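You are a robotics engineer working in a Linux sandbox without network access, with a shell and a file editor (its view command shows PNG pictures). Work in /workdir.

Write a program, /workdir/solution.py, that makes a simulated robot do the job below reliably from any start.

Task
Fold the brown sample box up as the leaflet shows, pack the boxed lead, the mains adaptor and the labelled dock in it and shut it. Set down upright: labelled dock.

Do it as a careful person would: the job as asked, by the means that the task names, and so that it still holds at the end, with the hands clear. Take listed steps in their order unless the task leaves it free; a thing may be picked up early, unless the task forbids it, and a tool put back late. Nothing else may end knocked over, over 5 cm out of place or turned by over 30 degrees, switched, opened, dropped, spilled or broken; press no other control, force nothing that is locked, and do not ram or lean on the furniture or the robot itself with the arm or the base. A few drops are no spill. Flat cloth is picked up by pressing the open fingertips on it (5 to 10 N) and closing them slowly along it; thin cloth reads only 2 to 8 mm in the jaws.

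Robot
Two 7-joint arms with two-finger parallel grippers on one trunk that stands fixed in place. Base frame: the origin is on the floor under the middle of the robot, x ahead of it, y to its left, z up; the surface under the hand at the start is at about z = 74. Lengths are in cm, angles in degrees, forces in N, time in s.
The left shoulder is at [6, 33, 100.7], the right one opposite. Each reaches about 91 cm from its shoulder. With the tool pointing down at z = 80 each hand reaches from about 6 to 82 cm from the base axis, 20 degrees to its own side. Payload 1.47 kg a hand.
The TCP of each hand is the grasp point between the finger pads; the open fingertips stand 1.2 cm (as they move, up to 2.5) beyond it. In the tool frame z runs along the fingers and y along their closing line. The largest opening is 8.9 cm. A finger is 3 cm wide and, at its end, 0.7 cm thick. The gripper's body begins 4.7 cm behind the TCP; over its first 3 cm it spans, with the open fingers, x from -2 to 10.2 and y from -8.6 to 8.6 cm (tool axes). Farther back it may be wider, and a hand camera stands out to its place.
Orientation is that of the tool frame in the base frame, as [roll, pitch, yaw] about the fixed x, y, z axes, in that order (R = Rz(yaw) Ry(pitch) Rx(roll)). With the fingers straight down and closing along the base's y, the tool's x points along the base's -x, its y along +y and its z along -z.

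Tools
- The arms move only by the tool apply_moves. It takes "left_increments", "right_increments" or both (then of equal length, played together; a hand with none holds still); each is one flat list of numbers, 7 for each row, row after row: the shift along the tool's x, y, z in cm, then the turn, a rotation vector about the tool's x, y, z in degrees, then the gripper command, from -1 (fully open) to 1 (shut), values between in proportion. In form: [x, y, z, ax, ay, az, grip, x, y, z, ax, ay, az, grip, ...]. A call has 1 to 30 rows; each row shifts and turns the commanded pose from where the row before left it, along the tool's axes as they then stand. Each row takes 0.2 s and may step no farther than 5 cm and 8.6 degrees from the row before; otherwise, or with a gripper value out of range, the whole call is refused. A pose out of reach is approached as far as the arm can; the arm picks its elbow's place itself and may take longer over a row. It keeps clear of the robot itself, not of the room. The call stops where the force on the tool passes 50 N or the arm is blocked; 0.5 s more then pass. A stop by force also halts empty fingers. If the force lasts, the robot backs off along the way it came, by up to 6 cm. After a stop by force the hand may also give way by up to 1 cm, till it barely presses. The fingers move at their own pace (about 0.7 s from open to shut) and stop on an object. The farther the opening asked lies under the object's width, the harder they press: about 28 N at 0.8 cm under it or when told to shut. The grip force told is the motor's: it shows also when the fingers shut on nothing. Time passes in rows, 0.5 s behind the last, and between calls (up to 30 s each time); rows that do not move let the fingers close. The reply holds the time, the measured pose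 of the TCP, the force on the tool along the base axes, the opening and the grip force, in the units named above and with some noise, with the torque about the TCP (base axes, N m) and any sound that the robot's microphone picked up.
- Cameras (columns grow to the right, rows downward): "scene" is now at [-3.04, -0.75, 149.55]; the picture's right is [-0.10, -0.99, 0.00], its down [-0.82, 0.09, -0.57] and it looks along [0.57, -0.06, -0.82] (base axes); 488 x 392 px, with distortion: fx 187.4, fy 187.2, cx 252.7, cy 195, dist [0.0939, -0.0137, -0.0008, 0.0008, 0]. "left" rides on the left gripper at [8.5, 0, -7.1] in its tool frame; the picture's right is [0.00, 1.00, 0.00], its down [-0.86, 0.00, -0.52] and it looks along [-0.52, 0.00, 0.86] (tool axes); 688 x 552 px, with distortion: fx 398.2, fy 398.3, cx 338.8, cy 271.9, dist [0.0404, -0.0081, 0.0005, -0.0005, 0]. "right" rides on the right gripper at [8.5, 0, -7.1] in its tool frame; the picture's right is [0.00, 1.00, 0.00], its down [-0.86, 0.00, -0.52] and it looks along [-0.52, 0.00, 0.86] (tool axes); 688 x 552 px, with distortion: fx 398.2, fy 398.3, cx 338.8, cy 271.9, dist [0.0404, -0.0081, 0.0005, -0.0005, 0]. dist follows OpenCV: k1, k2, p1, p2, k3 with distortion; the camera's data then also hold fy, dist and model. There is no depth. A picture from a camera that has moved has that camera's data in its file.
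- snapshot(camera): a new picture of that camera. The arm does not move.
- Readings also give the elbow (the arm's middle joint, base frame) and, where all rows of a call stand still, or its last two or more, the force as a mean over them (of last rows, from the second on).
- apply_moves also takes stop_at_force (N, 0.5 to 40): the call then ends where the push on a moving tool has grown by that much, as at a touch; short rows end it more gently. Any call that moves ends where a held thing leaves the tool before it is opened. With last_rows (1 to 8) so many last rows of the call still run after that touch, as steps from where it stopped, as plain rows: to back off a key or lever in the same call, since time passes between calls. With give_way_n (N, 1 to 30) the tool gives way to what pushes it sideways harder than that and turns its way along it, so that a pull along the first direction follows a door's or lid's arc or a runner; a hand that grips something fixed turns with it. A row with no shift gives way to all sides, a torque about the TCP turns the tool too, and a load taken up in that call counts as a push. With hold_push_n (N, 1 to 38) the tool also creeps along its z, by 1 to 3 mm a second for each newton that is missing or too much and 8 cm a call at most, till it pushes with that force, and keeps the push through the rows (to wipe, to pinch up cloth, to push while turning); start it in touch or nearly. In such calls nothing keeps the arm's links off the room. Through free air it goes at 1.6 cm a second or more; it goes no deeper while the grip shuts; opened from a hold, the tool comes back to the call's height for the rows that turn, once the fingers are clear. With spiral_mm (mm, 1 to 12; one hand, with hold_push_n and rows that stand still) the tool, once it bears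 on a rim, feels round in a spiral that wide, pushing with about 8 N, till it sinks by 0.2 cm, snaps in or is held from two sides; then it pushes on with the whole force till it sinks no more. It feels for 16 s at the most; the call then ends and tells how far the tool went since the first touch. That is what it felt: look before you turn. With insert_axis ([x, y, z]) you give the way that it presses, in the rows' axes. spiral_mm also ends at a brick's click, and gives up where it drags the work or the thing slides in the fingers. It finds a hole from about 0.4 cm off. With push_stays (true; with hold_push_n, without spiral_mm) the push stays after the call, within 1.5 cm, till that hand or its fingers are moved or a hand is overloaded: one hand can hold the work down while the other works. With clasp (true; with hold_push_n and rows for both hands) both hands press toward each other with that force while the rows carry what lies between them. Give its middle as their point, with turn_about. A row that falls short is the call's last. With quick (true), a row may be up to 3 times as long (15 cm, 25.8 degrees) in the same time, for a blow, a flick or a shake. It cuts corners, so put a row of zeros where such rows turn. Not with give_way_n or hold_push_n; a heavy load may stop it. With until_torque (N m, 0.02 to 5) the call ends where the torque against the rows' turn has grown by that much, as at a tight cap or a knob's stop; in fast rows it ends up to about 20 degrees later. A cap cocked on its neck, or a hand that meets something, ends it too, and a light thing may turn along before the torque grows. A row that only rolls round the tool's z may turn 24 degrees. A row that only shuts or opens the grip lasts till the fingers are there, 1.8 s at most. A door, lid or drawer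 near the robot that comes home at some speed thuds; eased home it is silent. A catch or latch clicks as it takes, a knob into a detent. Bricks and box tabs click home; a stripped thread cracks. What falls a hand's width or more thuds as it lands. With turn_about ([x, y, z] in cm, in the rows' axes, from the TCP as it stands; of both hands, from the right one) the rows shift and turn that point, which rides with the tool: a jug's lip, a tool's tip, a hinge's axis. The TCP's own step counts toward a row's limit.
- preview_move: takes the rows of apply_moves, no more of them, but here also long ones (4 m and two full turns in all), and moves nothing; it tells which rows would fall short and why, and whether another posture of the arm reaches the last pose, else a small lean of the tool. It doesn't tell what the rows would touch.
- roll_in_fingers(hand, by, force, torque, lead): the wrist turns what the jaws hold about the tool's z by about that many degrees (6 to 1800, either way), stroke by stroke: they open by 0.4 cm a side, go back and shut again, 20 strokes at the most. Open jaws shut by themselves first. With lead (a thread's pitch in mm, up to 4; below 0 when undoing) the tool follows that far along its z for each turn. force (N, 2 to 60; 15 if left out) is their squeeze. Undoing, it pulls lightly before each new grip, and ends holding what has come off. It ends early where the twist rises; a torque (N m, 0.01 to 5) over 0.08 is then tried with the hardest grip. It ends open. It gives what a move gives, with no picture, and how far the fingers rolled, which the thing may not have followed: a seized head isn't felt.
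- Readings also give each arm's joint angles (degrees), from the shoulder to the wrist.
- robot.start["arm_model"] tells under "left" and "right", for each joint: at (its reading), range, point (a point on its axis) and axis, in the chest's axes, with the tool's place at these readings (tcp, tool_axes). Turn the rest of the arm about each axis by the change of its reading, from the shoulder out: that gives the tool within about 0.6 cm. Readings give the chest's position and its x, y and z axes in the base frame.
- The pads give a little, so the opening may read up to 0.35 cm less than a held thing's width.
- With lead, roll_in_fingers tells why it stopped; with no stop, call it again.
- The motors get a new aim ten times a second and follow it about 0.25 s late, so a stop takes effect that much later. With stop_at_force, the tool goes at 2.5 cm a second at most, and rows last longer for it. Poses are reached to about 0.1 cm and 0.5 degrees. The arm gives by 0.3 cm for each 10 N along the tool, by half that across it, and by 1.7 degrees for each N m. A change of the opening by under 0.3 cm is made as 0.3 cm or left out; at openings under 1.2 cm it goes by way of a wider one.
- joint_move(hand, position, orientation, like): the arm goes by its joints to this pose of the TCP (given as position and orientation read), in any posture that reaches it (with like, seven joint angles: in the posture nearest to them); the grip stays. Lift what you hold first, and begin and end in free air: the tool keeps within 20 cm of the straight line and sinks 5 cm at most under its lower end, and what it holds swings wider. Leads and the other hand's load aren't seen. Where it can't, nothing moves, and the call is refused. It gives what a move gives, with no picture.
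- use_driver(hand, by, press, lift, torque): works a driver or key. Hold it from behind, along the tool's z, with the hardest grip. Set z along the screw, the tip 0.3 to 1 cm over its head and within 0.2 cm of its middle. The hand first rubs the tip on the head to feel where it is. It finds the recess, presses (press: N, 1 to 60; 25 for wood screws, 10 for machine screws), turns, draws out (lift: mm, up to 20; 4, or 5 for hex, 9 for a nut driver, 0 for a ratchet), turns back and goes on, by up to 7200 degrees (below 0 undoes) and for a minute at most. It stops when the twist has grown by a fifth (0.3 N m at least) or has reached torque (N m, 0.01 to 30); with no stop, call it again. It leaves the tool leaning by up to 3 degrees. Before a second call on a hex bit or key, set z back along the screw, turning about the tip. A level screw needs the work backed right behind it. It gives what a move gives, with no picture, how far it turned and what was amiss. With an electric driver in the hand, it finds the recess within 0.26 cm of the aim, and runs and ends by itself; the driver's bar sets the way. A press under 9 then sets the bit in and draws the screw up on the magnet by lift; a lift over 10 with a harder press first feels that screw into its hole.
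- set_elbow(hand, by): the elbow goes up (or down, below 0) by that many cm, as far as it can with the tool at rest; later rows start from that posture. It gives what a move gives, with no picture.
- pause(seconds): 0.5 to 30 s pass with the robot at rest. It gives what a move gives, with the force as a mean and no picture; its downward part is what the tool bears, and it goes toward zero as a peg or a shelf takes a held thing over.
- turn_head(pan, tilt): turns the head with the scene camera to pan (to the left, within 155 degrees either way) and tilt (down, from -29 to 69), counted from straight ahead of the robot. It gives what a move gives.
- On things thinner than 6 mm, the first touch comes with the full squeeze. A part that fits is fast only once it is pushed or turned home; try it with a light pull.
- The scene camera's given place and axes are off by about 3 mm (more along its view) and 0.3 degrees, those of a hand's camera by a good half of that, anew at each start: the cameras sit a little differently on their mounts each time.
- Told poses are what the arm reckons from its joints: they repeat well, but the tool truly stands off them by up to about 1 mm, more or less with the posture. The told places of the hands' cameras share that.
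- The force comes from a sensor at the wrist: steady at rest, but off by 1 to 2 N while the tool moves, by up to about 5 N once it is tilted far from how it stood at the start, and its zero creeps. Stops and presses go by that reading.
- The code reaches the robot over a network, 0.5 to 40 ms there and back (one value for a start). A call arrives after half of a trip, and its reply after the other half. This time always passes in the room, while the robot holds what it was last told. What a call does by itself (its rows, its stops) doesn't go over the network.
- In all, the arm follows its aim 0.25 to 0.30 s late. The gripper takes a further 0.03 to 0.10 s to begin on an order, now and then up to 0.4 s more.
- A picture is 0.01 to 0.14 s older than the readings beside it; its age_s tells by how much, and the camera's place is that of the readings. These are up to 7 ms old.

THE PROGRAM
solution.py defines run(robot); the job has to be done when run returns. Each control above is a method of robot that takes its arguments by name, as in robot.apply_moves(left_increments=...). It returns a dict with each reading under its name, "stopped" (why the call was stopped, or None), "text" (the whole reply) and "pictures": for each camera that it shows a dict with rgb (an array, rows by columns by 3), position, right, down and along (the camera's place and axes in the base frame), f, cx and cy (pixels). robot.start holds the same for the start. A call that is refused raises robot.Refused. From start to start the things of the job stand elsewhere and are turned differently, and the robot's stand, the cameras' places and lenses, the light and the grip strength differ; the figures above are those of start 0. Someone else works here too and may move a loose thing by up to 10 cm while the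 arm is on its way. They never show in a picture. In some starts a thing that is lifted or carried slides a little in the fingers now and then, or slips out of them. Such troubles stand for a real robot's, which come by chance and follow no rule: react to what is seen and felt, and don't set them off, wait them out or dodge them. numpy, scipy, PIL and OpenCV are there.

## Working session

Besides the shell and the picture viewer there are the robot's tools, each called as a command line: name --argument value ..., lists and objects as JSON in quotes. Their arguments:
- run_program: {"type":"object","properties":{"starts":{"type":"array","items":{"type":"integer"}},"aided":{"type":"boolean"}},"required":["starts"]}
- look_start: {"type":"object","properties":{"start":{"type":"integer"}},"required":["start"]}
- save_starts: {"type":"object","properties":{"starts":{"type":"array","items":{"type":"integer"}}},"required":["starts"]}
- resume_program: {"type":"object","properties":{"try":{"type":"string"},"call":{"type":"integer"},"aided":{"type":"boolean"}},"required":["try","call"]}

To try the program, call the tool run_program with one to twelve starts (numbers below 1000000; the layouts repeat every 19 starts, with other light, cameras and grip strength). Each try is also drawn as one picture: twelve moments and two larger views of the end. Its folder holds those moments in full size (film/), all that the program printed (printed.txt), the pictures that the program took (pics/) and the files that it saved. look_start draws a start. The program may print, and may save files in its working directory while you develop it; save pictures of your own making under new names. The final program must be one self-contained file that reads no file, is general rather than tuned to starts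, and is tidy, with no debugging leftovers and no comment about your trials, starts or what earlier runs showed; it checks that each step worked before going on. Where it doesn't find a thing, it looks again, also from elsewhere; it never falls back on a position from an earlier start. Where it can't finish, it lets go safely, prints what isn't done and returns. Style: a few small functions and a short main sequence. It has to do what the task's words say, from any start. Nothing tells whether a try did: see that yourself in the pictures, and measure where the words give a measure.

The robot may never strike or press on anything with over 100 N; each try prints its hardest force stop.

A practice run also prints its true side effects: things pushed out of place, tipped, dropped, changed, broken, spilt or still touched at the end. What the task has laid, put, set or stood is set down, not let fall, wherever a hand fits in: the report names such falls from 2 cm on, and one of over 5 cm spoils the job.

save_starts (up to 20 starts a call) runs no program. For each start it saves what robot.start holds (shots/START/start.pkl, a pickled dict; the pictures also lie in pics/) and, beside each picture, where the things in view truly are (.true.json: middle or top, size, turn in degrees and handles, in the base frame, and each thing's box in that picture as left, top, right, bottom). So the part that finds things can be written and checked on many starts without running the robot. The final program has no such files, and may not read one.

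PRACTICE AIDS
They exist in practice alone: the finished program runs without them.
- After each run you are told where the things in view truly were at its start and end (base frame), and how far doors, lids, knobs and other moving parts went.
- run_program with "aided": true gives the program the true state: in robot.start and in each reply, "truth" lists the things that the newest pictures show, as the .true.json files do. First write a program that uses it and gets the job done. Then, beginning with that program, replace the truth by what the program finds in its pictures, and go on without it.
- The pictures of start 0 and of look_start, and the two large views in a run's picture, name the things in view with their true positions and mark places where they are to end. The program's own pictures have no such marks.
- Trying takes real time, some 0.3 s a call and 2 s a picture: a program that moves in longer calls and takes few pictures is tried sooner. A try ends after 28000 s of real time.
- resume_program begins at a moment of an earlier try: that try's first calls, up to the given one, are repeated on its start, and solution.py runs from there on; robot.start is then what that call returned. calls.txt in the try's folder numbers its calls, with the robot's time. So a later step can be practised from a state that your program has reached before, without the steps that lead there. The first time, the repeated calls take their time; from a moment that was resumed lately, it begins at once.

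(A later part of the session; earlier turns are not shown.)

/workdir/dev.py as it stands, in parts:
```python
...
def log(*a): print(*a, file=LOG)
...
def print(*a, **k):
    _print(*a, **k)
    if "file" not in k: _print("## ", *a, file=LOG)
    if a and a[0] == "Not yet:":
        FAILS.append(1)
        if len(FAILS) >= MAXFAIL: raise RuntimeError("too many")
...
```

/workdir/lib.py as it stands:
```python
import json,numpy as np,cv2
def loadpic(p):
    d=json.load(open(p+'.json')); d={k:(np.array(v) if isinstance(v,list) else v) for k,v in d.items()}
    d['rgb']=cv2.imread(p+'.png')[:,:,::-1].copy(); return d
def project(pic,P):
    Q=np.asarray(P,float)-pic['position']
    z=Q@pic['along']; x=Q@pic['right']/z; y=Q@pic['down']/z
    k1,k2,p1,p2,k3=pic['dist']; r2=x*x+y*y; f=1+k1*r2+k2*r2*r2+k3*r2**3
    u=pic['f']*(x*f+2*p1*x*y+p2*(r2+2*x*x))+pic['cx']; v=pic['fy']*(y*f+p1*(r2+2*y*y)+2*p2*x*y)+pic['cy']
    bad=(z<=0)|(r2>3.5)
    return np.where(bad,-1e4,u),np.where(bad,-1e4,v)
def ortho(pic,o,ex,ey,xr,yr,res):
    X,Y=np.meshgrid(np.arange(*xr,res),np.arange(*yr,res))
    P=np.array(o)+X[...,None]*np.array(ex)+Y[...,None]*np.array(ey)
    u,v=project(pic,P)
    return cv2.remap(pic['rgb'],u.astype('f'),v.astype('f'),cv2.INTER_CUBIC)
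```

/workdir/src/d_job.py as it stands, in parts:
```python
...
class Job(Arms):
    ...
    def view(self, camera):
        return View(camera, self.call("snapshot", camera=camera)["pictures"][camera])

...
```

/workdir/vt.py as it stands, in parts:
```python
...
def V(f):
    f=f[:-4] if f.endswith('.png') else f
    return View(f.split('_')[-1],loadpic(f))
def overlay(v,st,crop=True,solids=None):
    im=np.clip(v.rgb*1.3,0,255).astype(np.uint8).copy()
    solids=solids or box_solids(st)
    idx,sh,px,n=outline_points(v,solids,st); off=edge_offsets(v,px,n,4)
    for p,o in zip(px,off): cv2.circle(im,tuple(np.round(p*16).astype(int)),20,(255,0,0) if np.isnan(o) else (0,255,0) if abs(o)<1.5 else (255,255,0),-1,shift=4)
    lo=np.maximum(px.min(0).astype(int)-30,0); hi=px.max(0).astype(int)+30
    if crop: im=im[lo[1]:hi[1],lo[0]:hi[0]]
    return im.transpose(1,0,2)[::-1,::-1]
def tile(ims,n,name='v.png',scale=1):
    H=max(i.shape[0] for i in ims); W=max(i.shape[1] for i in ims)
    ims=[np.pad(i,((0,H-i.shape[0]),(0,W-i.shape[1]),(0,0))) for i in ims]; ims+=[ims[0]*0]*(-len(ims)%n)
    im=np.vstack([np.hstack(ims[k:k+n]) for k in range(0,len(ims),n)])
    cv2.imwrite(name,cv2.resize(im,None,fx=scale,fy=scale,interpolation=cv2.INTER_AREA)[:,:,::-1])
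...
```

```bash
cd /workdir && grep -E "FIT|STOP|!!|CP|##|drag|set_e" runs/042_start11/log.txt | cut -c1-170 | head -24; for s in 5 8 10 11; do python3 - <<EOF
import re
rows=[(float(m[2]),l[:70]) for l in open('runs/042_start$s/log.txt') for m in [re.search(r' r\[.* e\[ *(\S+) +(\S+)',l)] if m]
print(sorted(rows)[:3]); print(sum('set_e' in l for l in open('runs/042_start$s/log.txt')))
EOF
done; grep set_e runs/042_start{5,8,10}/log.txt | cut -c1-190 | head
```

```text
== CP 0 STEP find_box
3 5s set_e  travel<park<survey r[ 43.7 -15.2 103.6] F[ 0.  -0.2  0.3] w8.9/0 q[  55  -14  -27  118   -6   74 -149] e[  6.6 -36.3 130.3]  !! right hand out of reach, appro
   FIT 87cm 0.0s (60.5,28.5,52.5) err(1.0,0.5,0.5) tilt 0/0
== CP 7 find_box
14 36s apply  drag<slide_to<find_box l[60.9 28.  76.7] F[ 2.   2.5 10.5] w0.0/23 r[60.3 -1.4 76.7] F[-5.3  0.2 10.5] w0.0/22  
15 37s apply  drag<slide_to<find_box l[60.6 27.8 76.7] F[4.  2.3 8. ] w0.0/23 r[60.4 -1.5 76.7] F[-3.8  2.7  9.9] w0.0/22  
   FIT 76cm 0.0s (60.9,25.3,69.5) err(0.9,0.1,0.5) tilt 0/0
30 74s apply  drag<slide_to<find_box l[60.8 27.6 76.7] F[ 3.7  0.6 10.8] w0.0/23 r[60.5 -1.4 76.7] F[-4.4  1.   8.6] w0.0/22  
   FIT 73cm 0.0s (61.0,25.0,72.7) err(1.0,0.1,-0.3) tilt 0/0
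45 109s apply  drag<slide_to<find_box l[60.9 27.6 76.7] F[ 4.5  0.6 10.9] w0.0/23 r[60.2 -1.5 76.7] F[-4.6  0.8  8.8] w0.0/22  
   FIT 77cm 0.0s (61.1,24.9,75.5) err(1.0,0.1,0.5) tilt 0/0
60 144s apply  drag<slide_to<find_box l[61.1 27.6 76.7] F[ 4.5  0.5 10.5] w0.0/23 r[60.5 -1.6 76.7] F[-4.4  0.9  8.8] w0.0/22  
   FIT 78cm 0.0s (61.2,24.9,77.0) err(1.0,0.2,0.0) tilt 0/0
   FIT 78cm 0.1s (61.2,24.9,77.0) err(1.0,0.2,0.0) tilt 0/0
##  Not yet: the card does not slide to its place
77 178s apply  drag<slide_to<find_box l[61.2 27.7 76.8] F[ 6.  -0.5  9.7] w0.0/22 r[60.5 -1.4 76.7] F[-5.   0.   9.6] w0.0/22  
   FIT 78cm 0.0s (61.2,24.9,78.2) err(1.0,0.2,0.2) tilt 0/0
92 214s apply  drag<slide_to<find_box l[60.9 27.7 76.7] F[6.  0.1 9.6] w0.0/22 r[60.4 -1.5 76.7] F[-4.9 -0.1  8.9] w0.0/22  
   FIT 70cm 0.0s (61.3,24.8,79.1) err(1.0,0.1,0.1) tilt 0/0
107 248s apply  drag<slide_to<find_box l[60.8 27.7 76.7] F[ 5.2 -0.7  9.9] w0.0/22 r[60.3 -1.4 76.7] F[-4.6  0.8  8. ] w0.0/22  
   FIT 75cm 0.0s (61.4,25.0,80.8) err(1.0,0.3,-0.2) tilt 0/0
122 280s apply  drag<slide_to<find_box l[61.3 27.7 76.7] F[ 6.1 -0.6  9.4] w0.0/23 r[60.3 -1.4 76.7] F[-4.5  0.5  8.4] w0.0/22  
   FIT 62cm 0.0s (61.5,25.0,81.7) err(1.1,0.3,-0.3) tilt 0/0
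   FIT 73cm 0.0s (61.5,24.9,81.7) err(1.1,0.2,-0.3) tilt 0/0
[(-35.4, '3 5s set_e  travel<park<survey r[ 40.7 -22.1 106.3] F[0.1 0.  0. ] w8.'), (-35.4, '4 6s apply  travel<park<survey r[ 40.7 -22.1 106.3] F[0.1 0.1 0.1] w8.'), (-32.6, '240 536s joint  park<survey<fold_front r[ 40. -36. 102.] F[-0.3 -0.2  ')]
3
[(-37.2, '3 5s set_e  travel<park<survey r[ 38.4 -26.1 107.8] F[ 0.2  0.  -0.1] '), (-37.2, '4 7s apply  travel<park<survey r[ 38.4 -26.1 107.9] F[ 0.2 -0.1  0. ] '), (-32.6, '204 458s joint  park<survey<fold_front r[ 40.  -36.1 102. ] F[ 1.1  0.')]
3
[(-36.9, '4 6s apply  travel<park<survey r[ 44.5 -23.  102. ] F[-0.3 -0.1  0.5] '), (-36.6, '3 5s set_e  travel<park<survey r[ 44.5 -23.   98. ] F[-0.1 -0.2  0.1] '), (-32.5, '35 81s joint  park<survey<slide_to r[ 40.  -36.1 102. ] F[-0.1  0.   0')]
1
[(-36.3, '3 5s set_e  travel<park<survey r[ 43.7 -15.2 103.6] F[ 0.  -0.2  0.3] '), (-36.3, '4 6s apply  travel<park<survey r[ 43.7 -15.2 103.6] F[-0.  -0.2  0.2] '), (-32.5, '113 258s joint  park<survey<slide_to r[ 39.9 -36.1 102. ] F[ 0.1 -0.1 ')]
1
runs/042_start5/log.txt:3 5s set_e  travel<park<survey r[ 40.7 -22.1 106.3] F[0.1 0.  0. ] w8.9/0 q[  20  -22   -2  123   -1   79 -162] e[  0.1 -35.4 129.8]  !! right hand out of reach, appr
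runs/042_start5/log.txt:60 117s set_e  travel<sweep<fold l[26.2 29.9 92. ] F[ 0.   0.2 -0.4] w0.0/23 q[  9 -56 -10 166   2  71  85] e[-15.2  37.1 121.2]  !! left hand out of reach, approache
runs/042_start5/log.txt:67 138s set_e  travel<above<look l[30.9 29.2 92. ] F[ 0.3 -0.5  0.2] w0.0/23 q[ 18 -44  -9 161  -7  63 102] e[ -9.5  39.  125.4]  !! left hand out of reach, approache
runs/042_start8/log.txt:3 5s set_e  travel<park<survey r[ 38.4 -26.1 107.8] F[ 0.2  0.  -0.1] w8.9/0 q[  22  -29   -7  126   -4   83 -164] e[ -2.7 -37.2 128.9]  !! right hand out of reach, a
runs/042_start8/log.txt:60 122s set_e  travel<sweep<fold l[24.2 28.4 92.1] F[0.1 0.  0.2] w0.0/23 q[ 22 -65 -18 169  -7  75 100] e[-16.1  43.9 117.5]  
runs/042_start8/log.txt:67 143s set_e  travel<above<look l[29.1 27.8 91.9] F[0.2 0.3 0.2] w0.0/23 q[ 30 -49 -16 163 -14  66 114] e[ -9.6  43.9 123.6]  !! left hand out of reach, approached a
runs/042_start10/log.txt:3 5s set_e  travel<park<survey r[ 44.5 -23.   98. ] F[-0.1 -0.2  0.1] w8.9/0 q[  39  -15  -23  130   -6   65 -160] e[  4.9 -36.6 130.2]  !! right hand out of reach, 
```

```bash
cd /workdir && ls runs/042_start10/pics | tail -30 | grep png | tr '\n' ' '; ls runs/042_start10/fit_1[789]* ; cat > rf.py <<'EOF'
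"""offline refit helpers"""
exec(open('vt.py').read())
import pickle,os
def load(run,n):
    d=glob.glob(f'runs/{run}*')[0] if '/' not in run else run
    F=pickle.load(open(f'{d}/fit_{n:03d}.pkl','rb'))
    calls=[int(l.split()[0]) for l in open(d+'/calls.txt') if 'snapshot' in l]
    pics=sorted(p for p in glob.glob(d+'/pics/*.png') if not os.path.basename(p).startswith('000'))
    F['files']=[pics[calls.index(k)] for k,c in F['views']]; F['V']=[V(f) for f in F['files']]
    return F
EOF
python3 - <<'EOF'
exec(open('/workdir/rf.py').read())
ims=[]
for run,n in (('042_start10',195),('042_start11',22)):
    fs=sorted(glob.glob(f'runs/{run}/fit_*.pkl')); n=min((int(f[-7:-4]) for f in fs),key=lambda k:abs(k-n))
    F=load(run,n); print(n,F['files'],F['views'])
    ims+=[overlay(v,F['after']) for v in F['V']]
tile(ims,3)
EOF
```

```text
193_left.png 194_scene.png 200_left.png 201_scene.png 211_left.png 212_scene.png 218_left.png 219_scene.png 230_left.png 231_scene.png 237_left.png 238_scene.png 249_left.png 250_scene.png 251_scene.png runs/042_start10/fit_178.pkl
runs/042_start10/fit_185.pkl
runs/042_start10/fit_196.pkl
196 ['runs/042_start10/pics/230_left.png', 'runs/042_start10/pics/231_scene.png'] [(195, 'left'), (196, 'scene')]
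23 ['runs/042_start11/pics/030_scene.png'] [(23, 'scene')]
```

View /workdir/v.png

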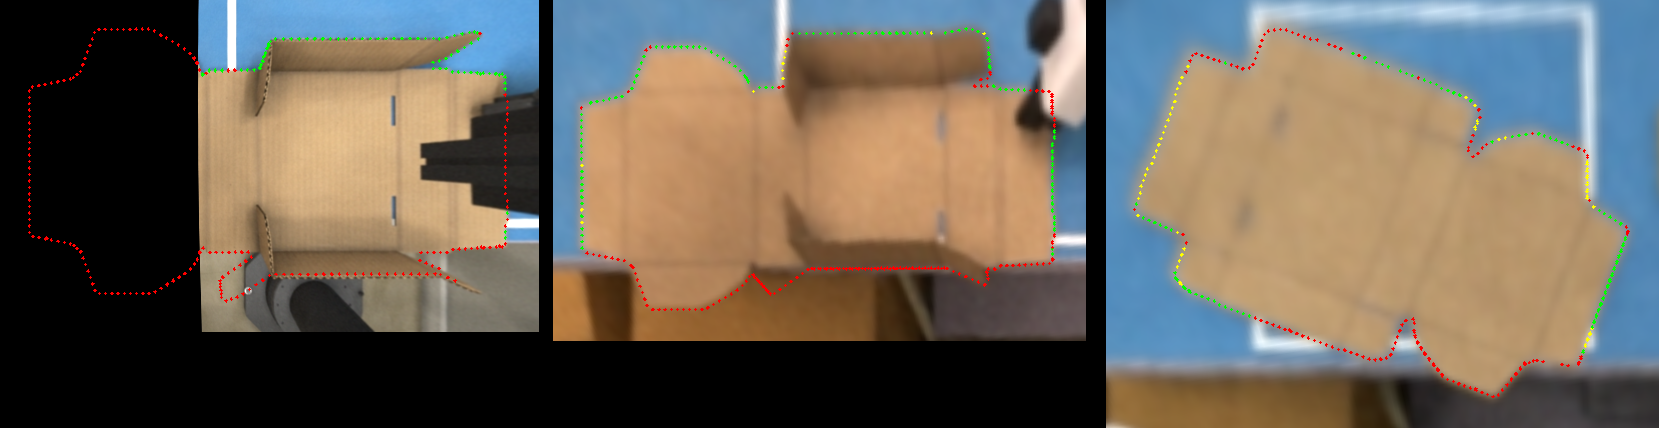

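```bash
cd /workdir && sed -n '/^def run/,$p' runs/040_start5/solution.py | cut -c1-250; cut -c1-160 runs/040_start5/printed.txt | tail -22; sed -n '/^286 /,/^296 /p;/^353 /,/^372 /p' runs/042_start8/log.txt | cut -c1-140
```

```text
def run(robot):
    b=Job(robot); b.w['left']=0; b.w['right']=0; b.snap('scene'); b.locate(); b.mute=('lfe','rfe','iw=','fw=','ls=','rs=','lbe','rbe','llw','rlw')
    h='right'; b.log('start')
    b.mv(h,b.W((-36,0,15),frame(DOWN,-X),0))
    b.jm(h,*back_tip(b,-42,22,50)[:2])
    b.up('left',17); b.locate()
    R=grip_front(b); b.locate(); b.snap('scene'); b.log('grip')
    pitch(b,R,75); b.locate()
    b.mv('left',b.W((8.3,0,2.5),R,3),settle=3); b.up('left',14)
    R=rot(Y,30)@frame(DOWN,X); loc=(-1.6,0,0)
    b.jm('left',*b.W((14,0,13),R,3,loc)[:2]); b.locate()
    L=lambda u,z:b.W((u,0,z),R,7,loc)
    b.mv('left',L(12,5.3),L(8.9,5.3),step=1.5,settle=1); b.log('stop','left',loc)
    b.mv(h,back_tip(b,-34,9,47),back_tip(b,-33,2.6,47),back_tip(b,-29,2.6,47),step=2,settle=1); b.log('under',h)
    b.mv(h,*[lt(b,x,0,a,47) for x,a in np.linspace((15,14),(55,14),6)],*[lt(b,x,0,a,55) for x,a in np.linspace((55,14),(90,6),7)],step=1.2,settle=1); b.log('upright',h)
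    b.mv(h,*[lt(b,91,lam,6,55) for lam in range(6,37,6)],*[lt(b,91,lam,a,55) for lam,a in np.linspace((36,6),(55,8),5)],step=0.4,settle=2); b.log(55,h)
    b.snap('scene')
    def flap(lam,a,r): 
        P=HB+6.3*Z+16.31*ell(90+lam)+r*ell(90+lam+a)-0.15*nrm(90+lam+a); return L(P[0],P[2])
    b.mv('left',L(12.5,5.5),L(12.5,15.5),flap(60,35,4.3),step=2,settle=2); b.log('above','left',loc)
    for lam,a,r in ((60,58,4.3),(61,70,4.1),(62,82,3.9),(63,94,3.7),(65,105,3.5),(70,105,3.3),(75,105,3.1)):
        b.go(left=[flap(lam,a,r)],right=[lt(b,91,lam-3,8+(lam-60)/10,55)],step=0.3,settle=2); b.log(f'{lam} {a}','left',loc)
    b.snap('scene')
    b.mv('left',L(12,9),L(12,5.3),L(9.0,5.3),step=1.5,settle=1); b.log('stop','left',loc)
    for lam in (78,83,87,90):
        a=9.5+(lam-72)/18*4; lean=55-(lam-72)/18*15
        b.mv(h,lt(b,91,lam,a,lean),step=0.3,settle=2); b.log(lam,h)
        if b.F(h)[2]>20: break
    b.mv(h,(b.p[h],b.R[h],0),settle=25,opts={'hold_push_n':12,'insert_axis':[float(x) for x in b.R[h].T@DOWN]}); b.log('pressed',h)
    b.up(h,25); b.mv('left',L(14,6),L(14,20)); b.snap('scene'); b.log('end',h)
    for i in range(3):
        b.note(robot.pause(seconds=20)); b.snap('scene'); print([b.T[k]['now'] for k in('wall top','inner wall','lid','back wall','lid flap')])
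    b.locate(); R=frame(DOWN,Y*np.sign(b.B[0,1]))
    b.mv(h,back_tip(b,-25,25,30))
    b.jm('left',*b.W((7.9,0,16),R,0)[:2]); b.w['left']=7
    b.mv('left',b.W((7.9,0,12),R,0),b.W((7.9,0,7.5),R,0),settle=3)
    b.mv('left',b.W((7.9,0,5.5),R,0),step=0.2,opts={'stop_at_force':3})
    for f in (10,20,30):
        b.mv('left',(b.p['left'],b.R['left'],0),settle=8,opts={'hold_push_n':f}); b.log(f,'left')
    b.up('left',22); b.snap('scene'); b.log('end'); b.snap('left')
above [ 9.7  0.1 14.3] F[-1. -1. -1.] bw=90 l=57 lf=59 [0.3 0.  0.1] 180.0 
60 58 [ 9.3  0.  12.7] F[-0. -1. -0.] bw=90 l=60 lf=62 [0.3 0.  0.1] 180.0 
61 70 [ 8.8  0.  11.7] F[ 0. -1. -0.] bw=90 l=61 lf=74 [0.2 0.  0.1] 180.0 
62 82 [ 8.1  0.  11. ] F[ 1. -1. -0.] bw=90 l=62 lf=86 [0.2 0.  0.1] 180.0 
63 94 [ 7.6  0.  10.5] F[ 2. -1. -0.] bw=90 l=64 lf=96 [0.2 0.  0.1] 180.0 
65 105 [7.  0.  9.9] F[ 3. -1. -1.] bw=90 l=64 lf=107 [0.2 0.  0.1] 180.0 
70 105 [7.1 0.  8.7] F[ 3. -1. -1.] bw=90 l=69 lf=110 [0.3 0.  0.1] 180.0 
75 105 [7.4 0.  7.7] F[2. 0. 4.] bw=90 l=74 lf=112 [0.5 0.  0.1] 180.0 
stop [ 9.  -0.   5.2] F[ 2. -1. -1.] bw=90 l=77 lf=98 [0.1 0.1 0.1] 180.0 
78 [ 1.6 -0.1  8.2] F[-2. -1.  2.] bw=90 l=82 lf=96 [0.1 0.1 0.1] 180.0 
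83 [2.8 0.  7.5] F[-1. -0.  1.] bw=90 l=87 lf=93 [0.1 0.1 0.1] 180.0 
87 [ 3.8 -0.   6.7] F[-1. -0.  1.] bw=90 l=91 lf=90 [0.1 0.1 0.1] 180.0 
90 [ 4.4 -0.1  6.4] F[-3.  0.  6.] bw=90 l=92 lf=88 [0.1 0.1 0.1] 180.0 
pressed [ 4.5 -0.1  6.3] F[-6.  2. 12.] bw=90 l=92 lf=88 [0.1 0.1 0.1] 180.0 
end [ 4.5 -0.1 22.2] F[-1. -0. -0.] bw=90 l=92 lf=88 wt=73 [0.1 0.1 0.2] 180.0 
[73.3, 105.8, 92.3, 90.0, 87.9]
[73.3, 105.8, 92.3, 90.0, 87.9]
[73.3, 105.8, 92.3, 90.0, 87.9]
10 [ 8.  -0.1  6.8] F[-0.  3. 10.] bw=90 l=92 lf=88 wt=73 [0.  0.  0.1] 180.0 
20 [ 8.  -0.2  6.8] F[-0.  6. 19.] bw=90 l=92 lf=86 wt=75 [0.  0.  0.1] 180.0 
30 [ 7.9 -0.2  6.6] F[-1. 10. 29.] bw=90 l=93 lf=86 wt=90 [0.  0.  0.1] 180.0 
end  bw=90 l=92 lf=86 wt=90 [-0.1 -0.   0.2] 180.0 
286 652s apply  fold_back l[44.4 16.1 91.8] F[-1.6  0.4  2. ] w1.0/16  
287 656s pause  fold_back   
288 663s apply  fold_back l[44.2 34.2 81.1] F[ 0.  -0.2 -0.2] w1.0/15  
289 664s apply  fold_back l[44.2 34.9 78.9] F[ 0.4  0.2 -0.4] w1.0/15  
290 666s apply  grip<fold_back l[44.2 34.9 78.9] F[0.3 0.  0. ] w3.0/0  
291 667s apply  rise<park<survey l[44.2 35.  92. ] F[ 0.1 -0.1 -0.2] w3.0/0  
292 669s apply  travel<park<survey l[ 44.2  35.  102. ] F[-0.1 -0.1  0.3] w3.0/0 q[ 16 -19 -16 127  -5  72   2] e[  1.7  35.7 130. ]  
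293 671s joint  park<survey<fold_back l[ 40.   58.1 102. ] F[-0.1 -0.5  0. ] w3.0/0 q[-35 -11  -1 120   0  71 -36] e[  5.7  33.  130.5]  
294 672s turn_  survey<fold_back   
295 672s snaps scene view<dev_view<survey   
   FIT 138cm 0.1s (44.4,26.5,91.1) err(-0.0,-0.1,0.1) tilt 0/0 fr=89/90 to=90/79 in=90/100 ba=26/27 s+=89/89 e++=85/90 e-+=85/83 s-=89/89 e+
== CP 295 STEP bend_lid
== CP 295 bend<bend_lid
296 677s apply  travel<press<pin l[44.7  5.  83.7] F[ 0.2 -0.3 -0.3] w0.0/22 q[ -2  10  28 137  67  34 -31] e[ 15.6  30.9 128.8]  
353 796s snaps scene view<dev_view<look   
   FIT 229cm 0.2s (44.6,26.4,91.4) err(0.0,0.9,0.4) tilt 26/27 fr=89/90 to=90/79 in=90/100 ba=26/26 fl=55/56 s+=88/89 w+=92/92 e++=86/90 e-+
== CP 353 bend<bend_lid
354 798s apply  travel<park<take_front_wall r[ 44.8   1.2 101.9] F[ 0.4 -0.  -0. ] w0.0/22 q[-76 -20 107  98  20  76 116] e[  8.1 -20.4 127.
355 801s joint  park<take_front_wall<carry_to r[ 40.  -36.1 101.9] F[ 0.5  0.  -0.3] w0.0/22 q[ -5 -27   0 134   0  73  -5] e[ -2.5 -32.4 12
356 804s apply  rise<travel<above l[44.6  9.8 90.7] F[ 0.3 -0.2  0. ] w0.0/23  
357 807s apply  travel<above<look l[ 44.4  31.4 100.5] F[-0.2  0.2  0.3] w0.0/23 q[-30 -21  29 128  10  70  85] e[  2.1  27.8 129.7]  
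358 807s snaps left view<dev_view<above   
359 807s snaps scene view<dev_view<look   
   FIT 271cm 0.2s (44.6,26.5,91.3) err(-0.0,1.0,0.3) tilt 26/26 fr=89/90 to=90/79 in=90/100 ba=26/26 fl=53/56 s+=89/89 w+=92/92 e++=86/90 e-
360 812s apply  travel<take_front_wall<carry_to l[44.2 34.8 85.5] F[ 0.3 -0.1  0.1] w3.5/0 q[-18  -7  16 144   3  42  -3] e[  7.9  32.1 130.
361 815s apply  take_front_wall<carry_to<pin l[44.3 34.8 79. ] F[0.3 0.4 0.1] w3.5/0  
362 816s apply  grip<take_front_wall<carry_to l[44.3 34.8 79. ] F[0.3 0.1 0.1] w0.3/0  
363 818s apply  rise<park<survey l[44.3 34.7 92.1] F[0.2 0.1 0. ] w0.3/0  
364 820s apply  travel<park<survey l[ 44.3  34.7 102. ] F[-0.1 -0.   0.5] w0.3/0 q[-20 -19  15 127   5  71  -6] e[  1.9  30.  130. ]  
365 822s joint  park<survey<bend l[ 40.1  57.8 102. ] F[0.3 0.2 0.1] w0.3/0 q[-31 -11  -5 120  -1  71 -35] e[  5.5  33.2 130.5]  
366 823s turn_  survey<bend<bend_lid   
367 823s snaps scene view<dev_view<survey   
   BADFIT 53cm 0.1s (43.0,24.3,103.0) err(-1.7,1.6,12.0) tilt 17/0 fr=89/90 to=90/79 in=90/100 ba=20/26 fl=53/56 s+=89/89 w+=92/92 e++=85/90
368 825s turn_  survey<bend<bend_lid   
369 825s snaps scene view<dev_view<survey   
   BADFIT 42cm 0.2s (42.8,23.0,105.2) err(-1.9,0.3,14.2) tilt 19/0 fr=89/90 to=90/79 in=90/100 ba=18/26 fl=53/56 s+=89/89 w+=92/92 e++=86/90
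370 826s turn_  survey<bend<bend_lid   
371 826s snaps scene view<dev_view<survey   
   BADFIT 63cm 0.2s (42.8,24.7,103.8) err(-1.9,2.0,12.8) tilt 18/0 fr=89/90 to=90/79 in=90/100 ba=20/26 fl=53/56 s+=89/89 w+=92/92 e++=86/90
##  TROUBLE the box or the tray is not to be seen
 in run
    checkpoint(job, "STEP " + step.__name__); step(job)
                                              ~~~~^^^^^
  File "solution.py", line 826, in bend_lid
    bend(job, ("wing", s), Panel(job, hand, (-25.2, 10.7 * s), s * Y, 5.6), lambda: pin(station, -17.5, 25), 158, 87)
    ~~~~^^^^^^^^^^^^^^^^^^^^^^^^^^^^^^^^^^^^^^^^^^^^^^^^^^^^^^^^^^^^^^^^^^^^^^^^^^^^^^^^^^^^^^^^^^^^^^^^^^^^^^^^^^^^^
  File "solution.py", line 685, in bend
    job.insist(action, 4)
    ~~~~~~~~~~^^^^^^^^^^^
  File "solution.py", line 1071, in dev_insist
    checkpoint(job, where()); return _insist(job, action, *a)
                                     ~~~~~~~^^^^^^^^^^^^^^^^^
  File "solution.py", line 523, in insist
    self.survey()
    ~~~~~~~~~~~^^
  File "solution.py", line 512, in survey
    raise Trouble("the box or the tray is not to be seen")
<run_path>.Trouble: the box or the tray is not to be seen

== CP 371 END
372 826s snaps scene view<dev_view   
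```

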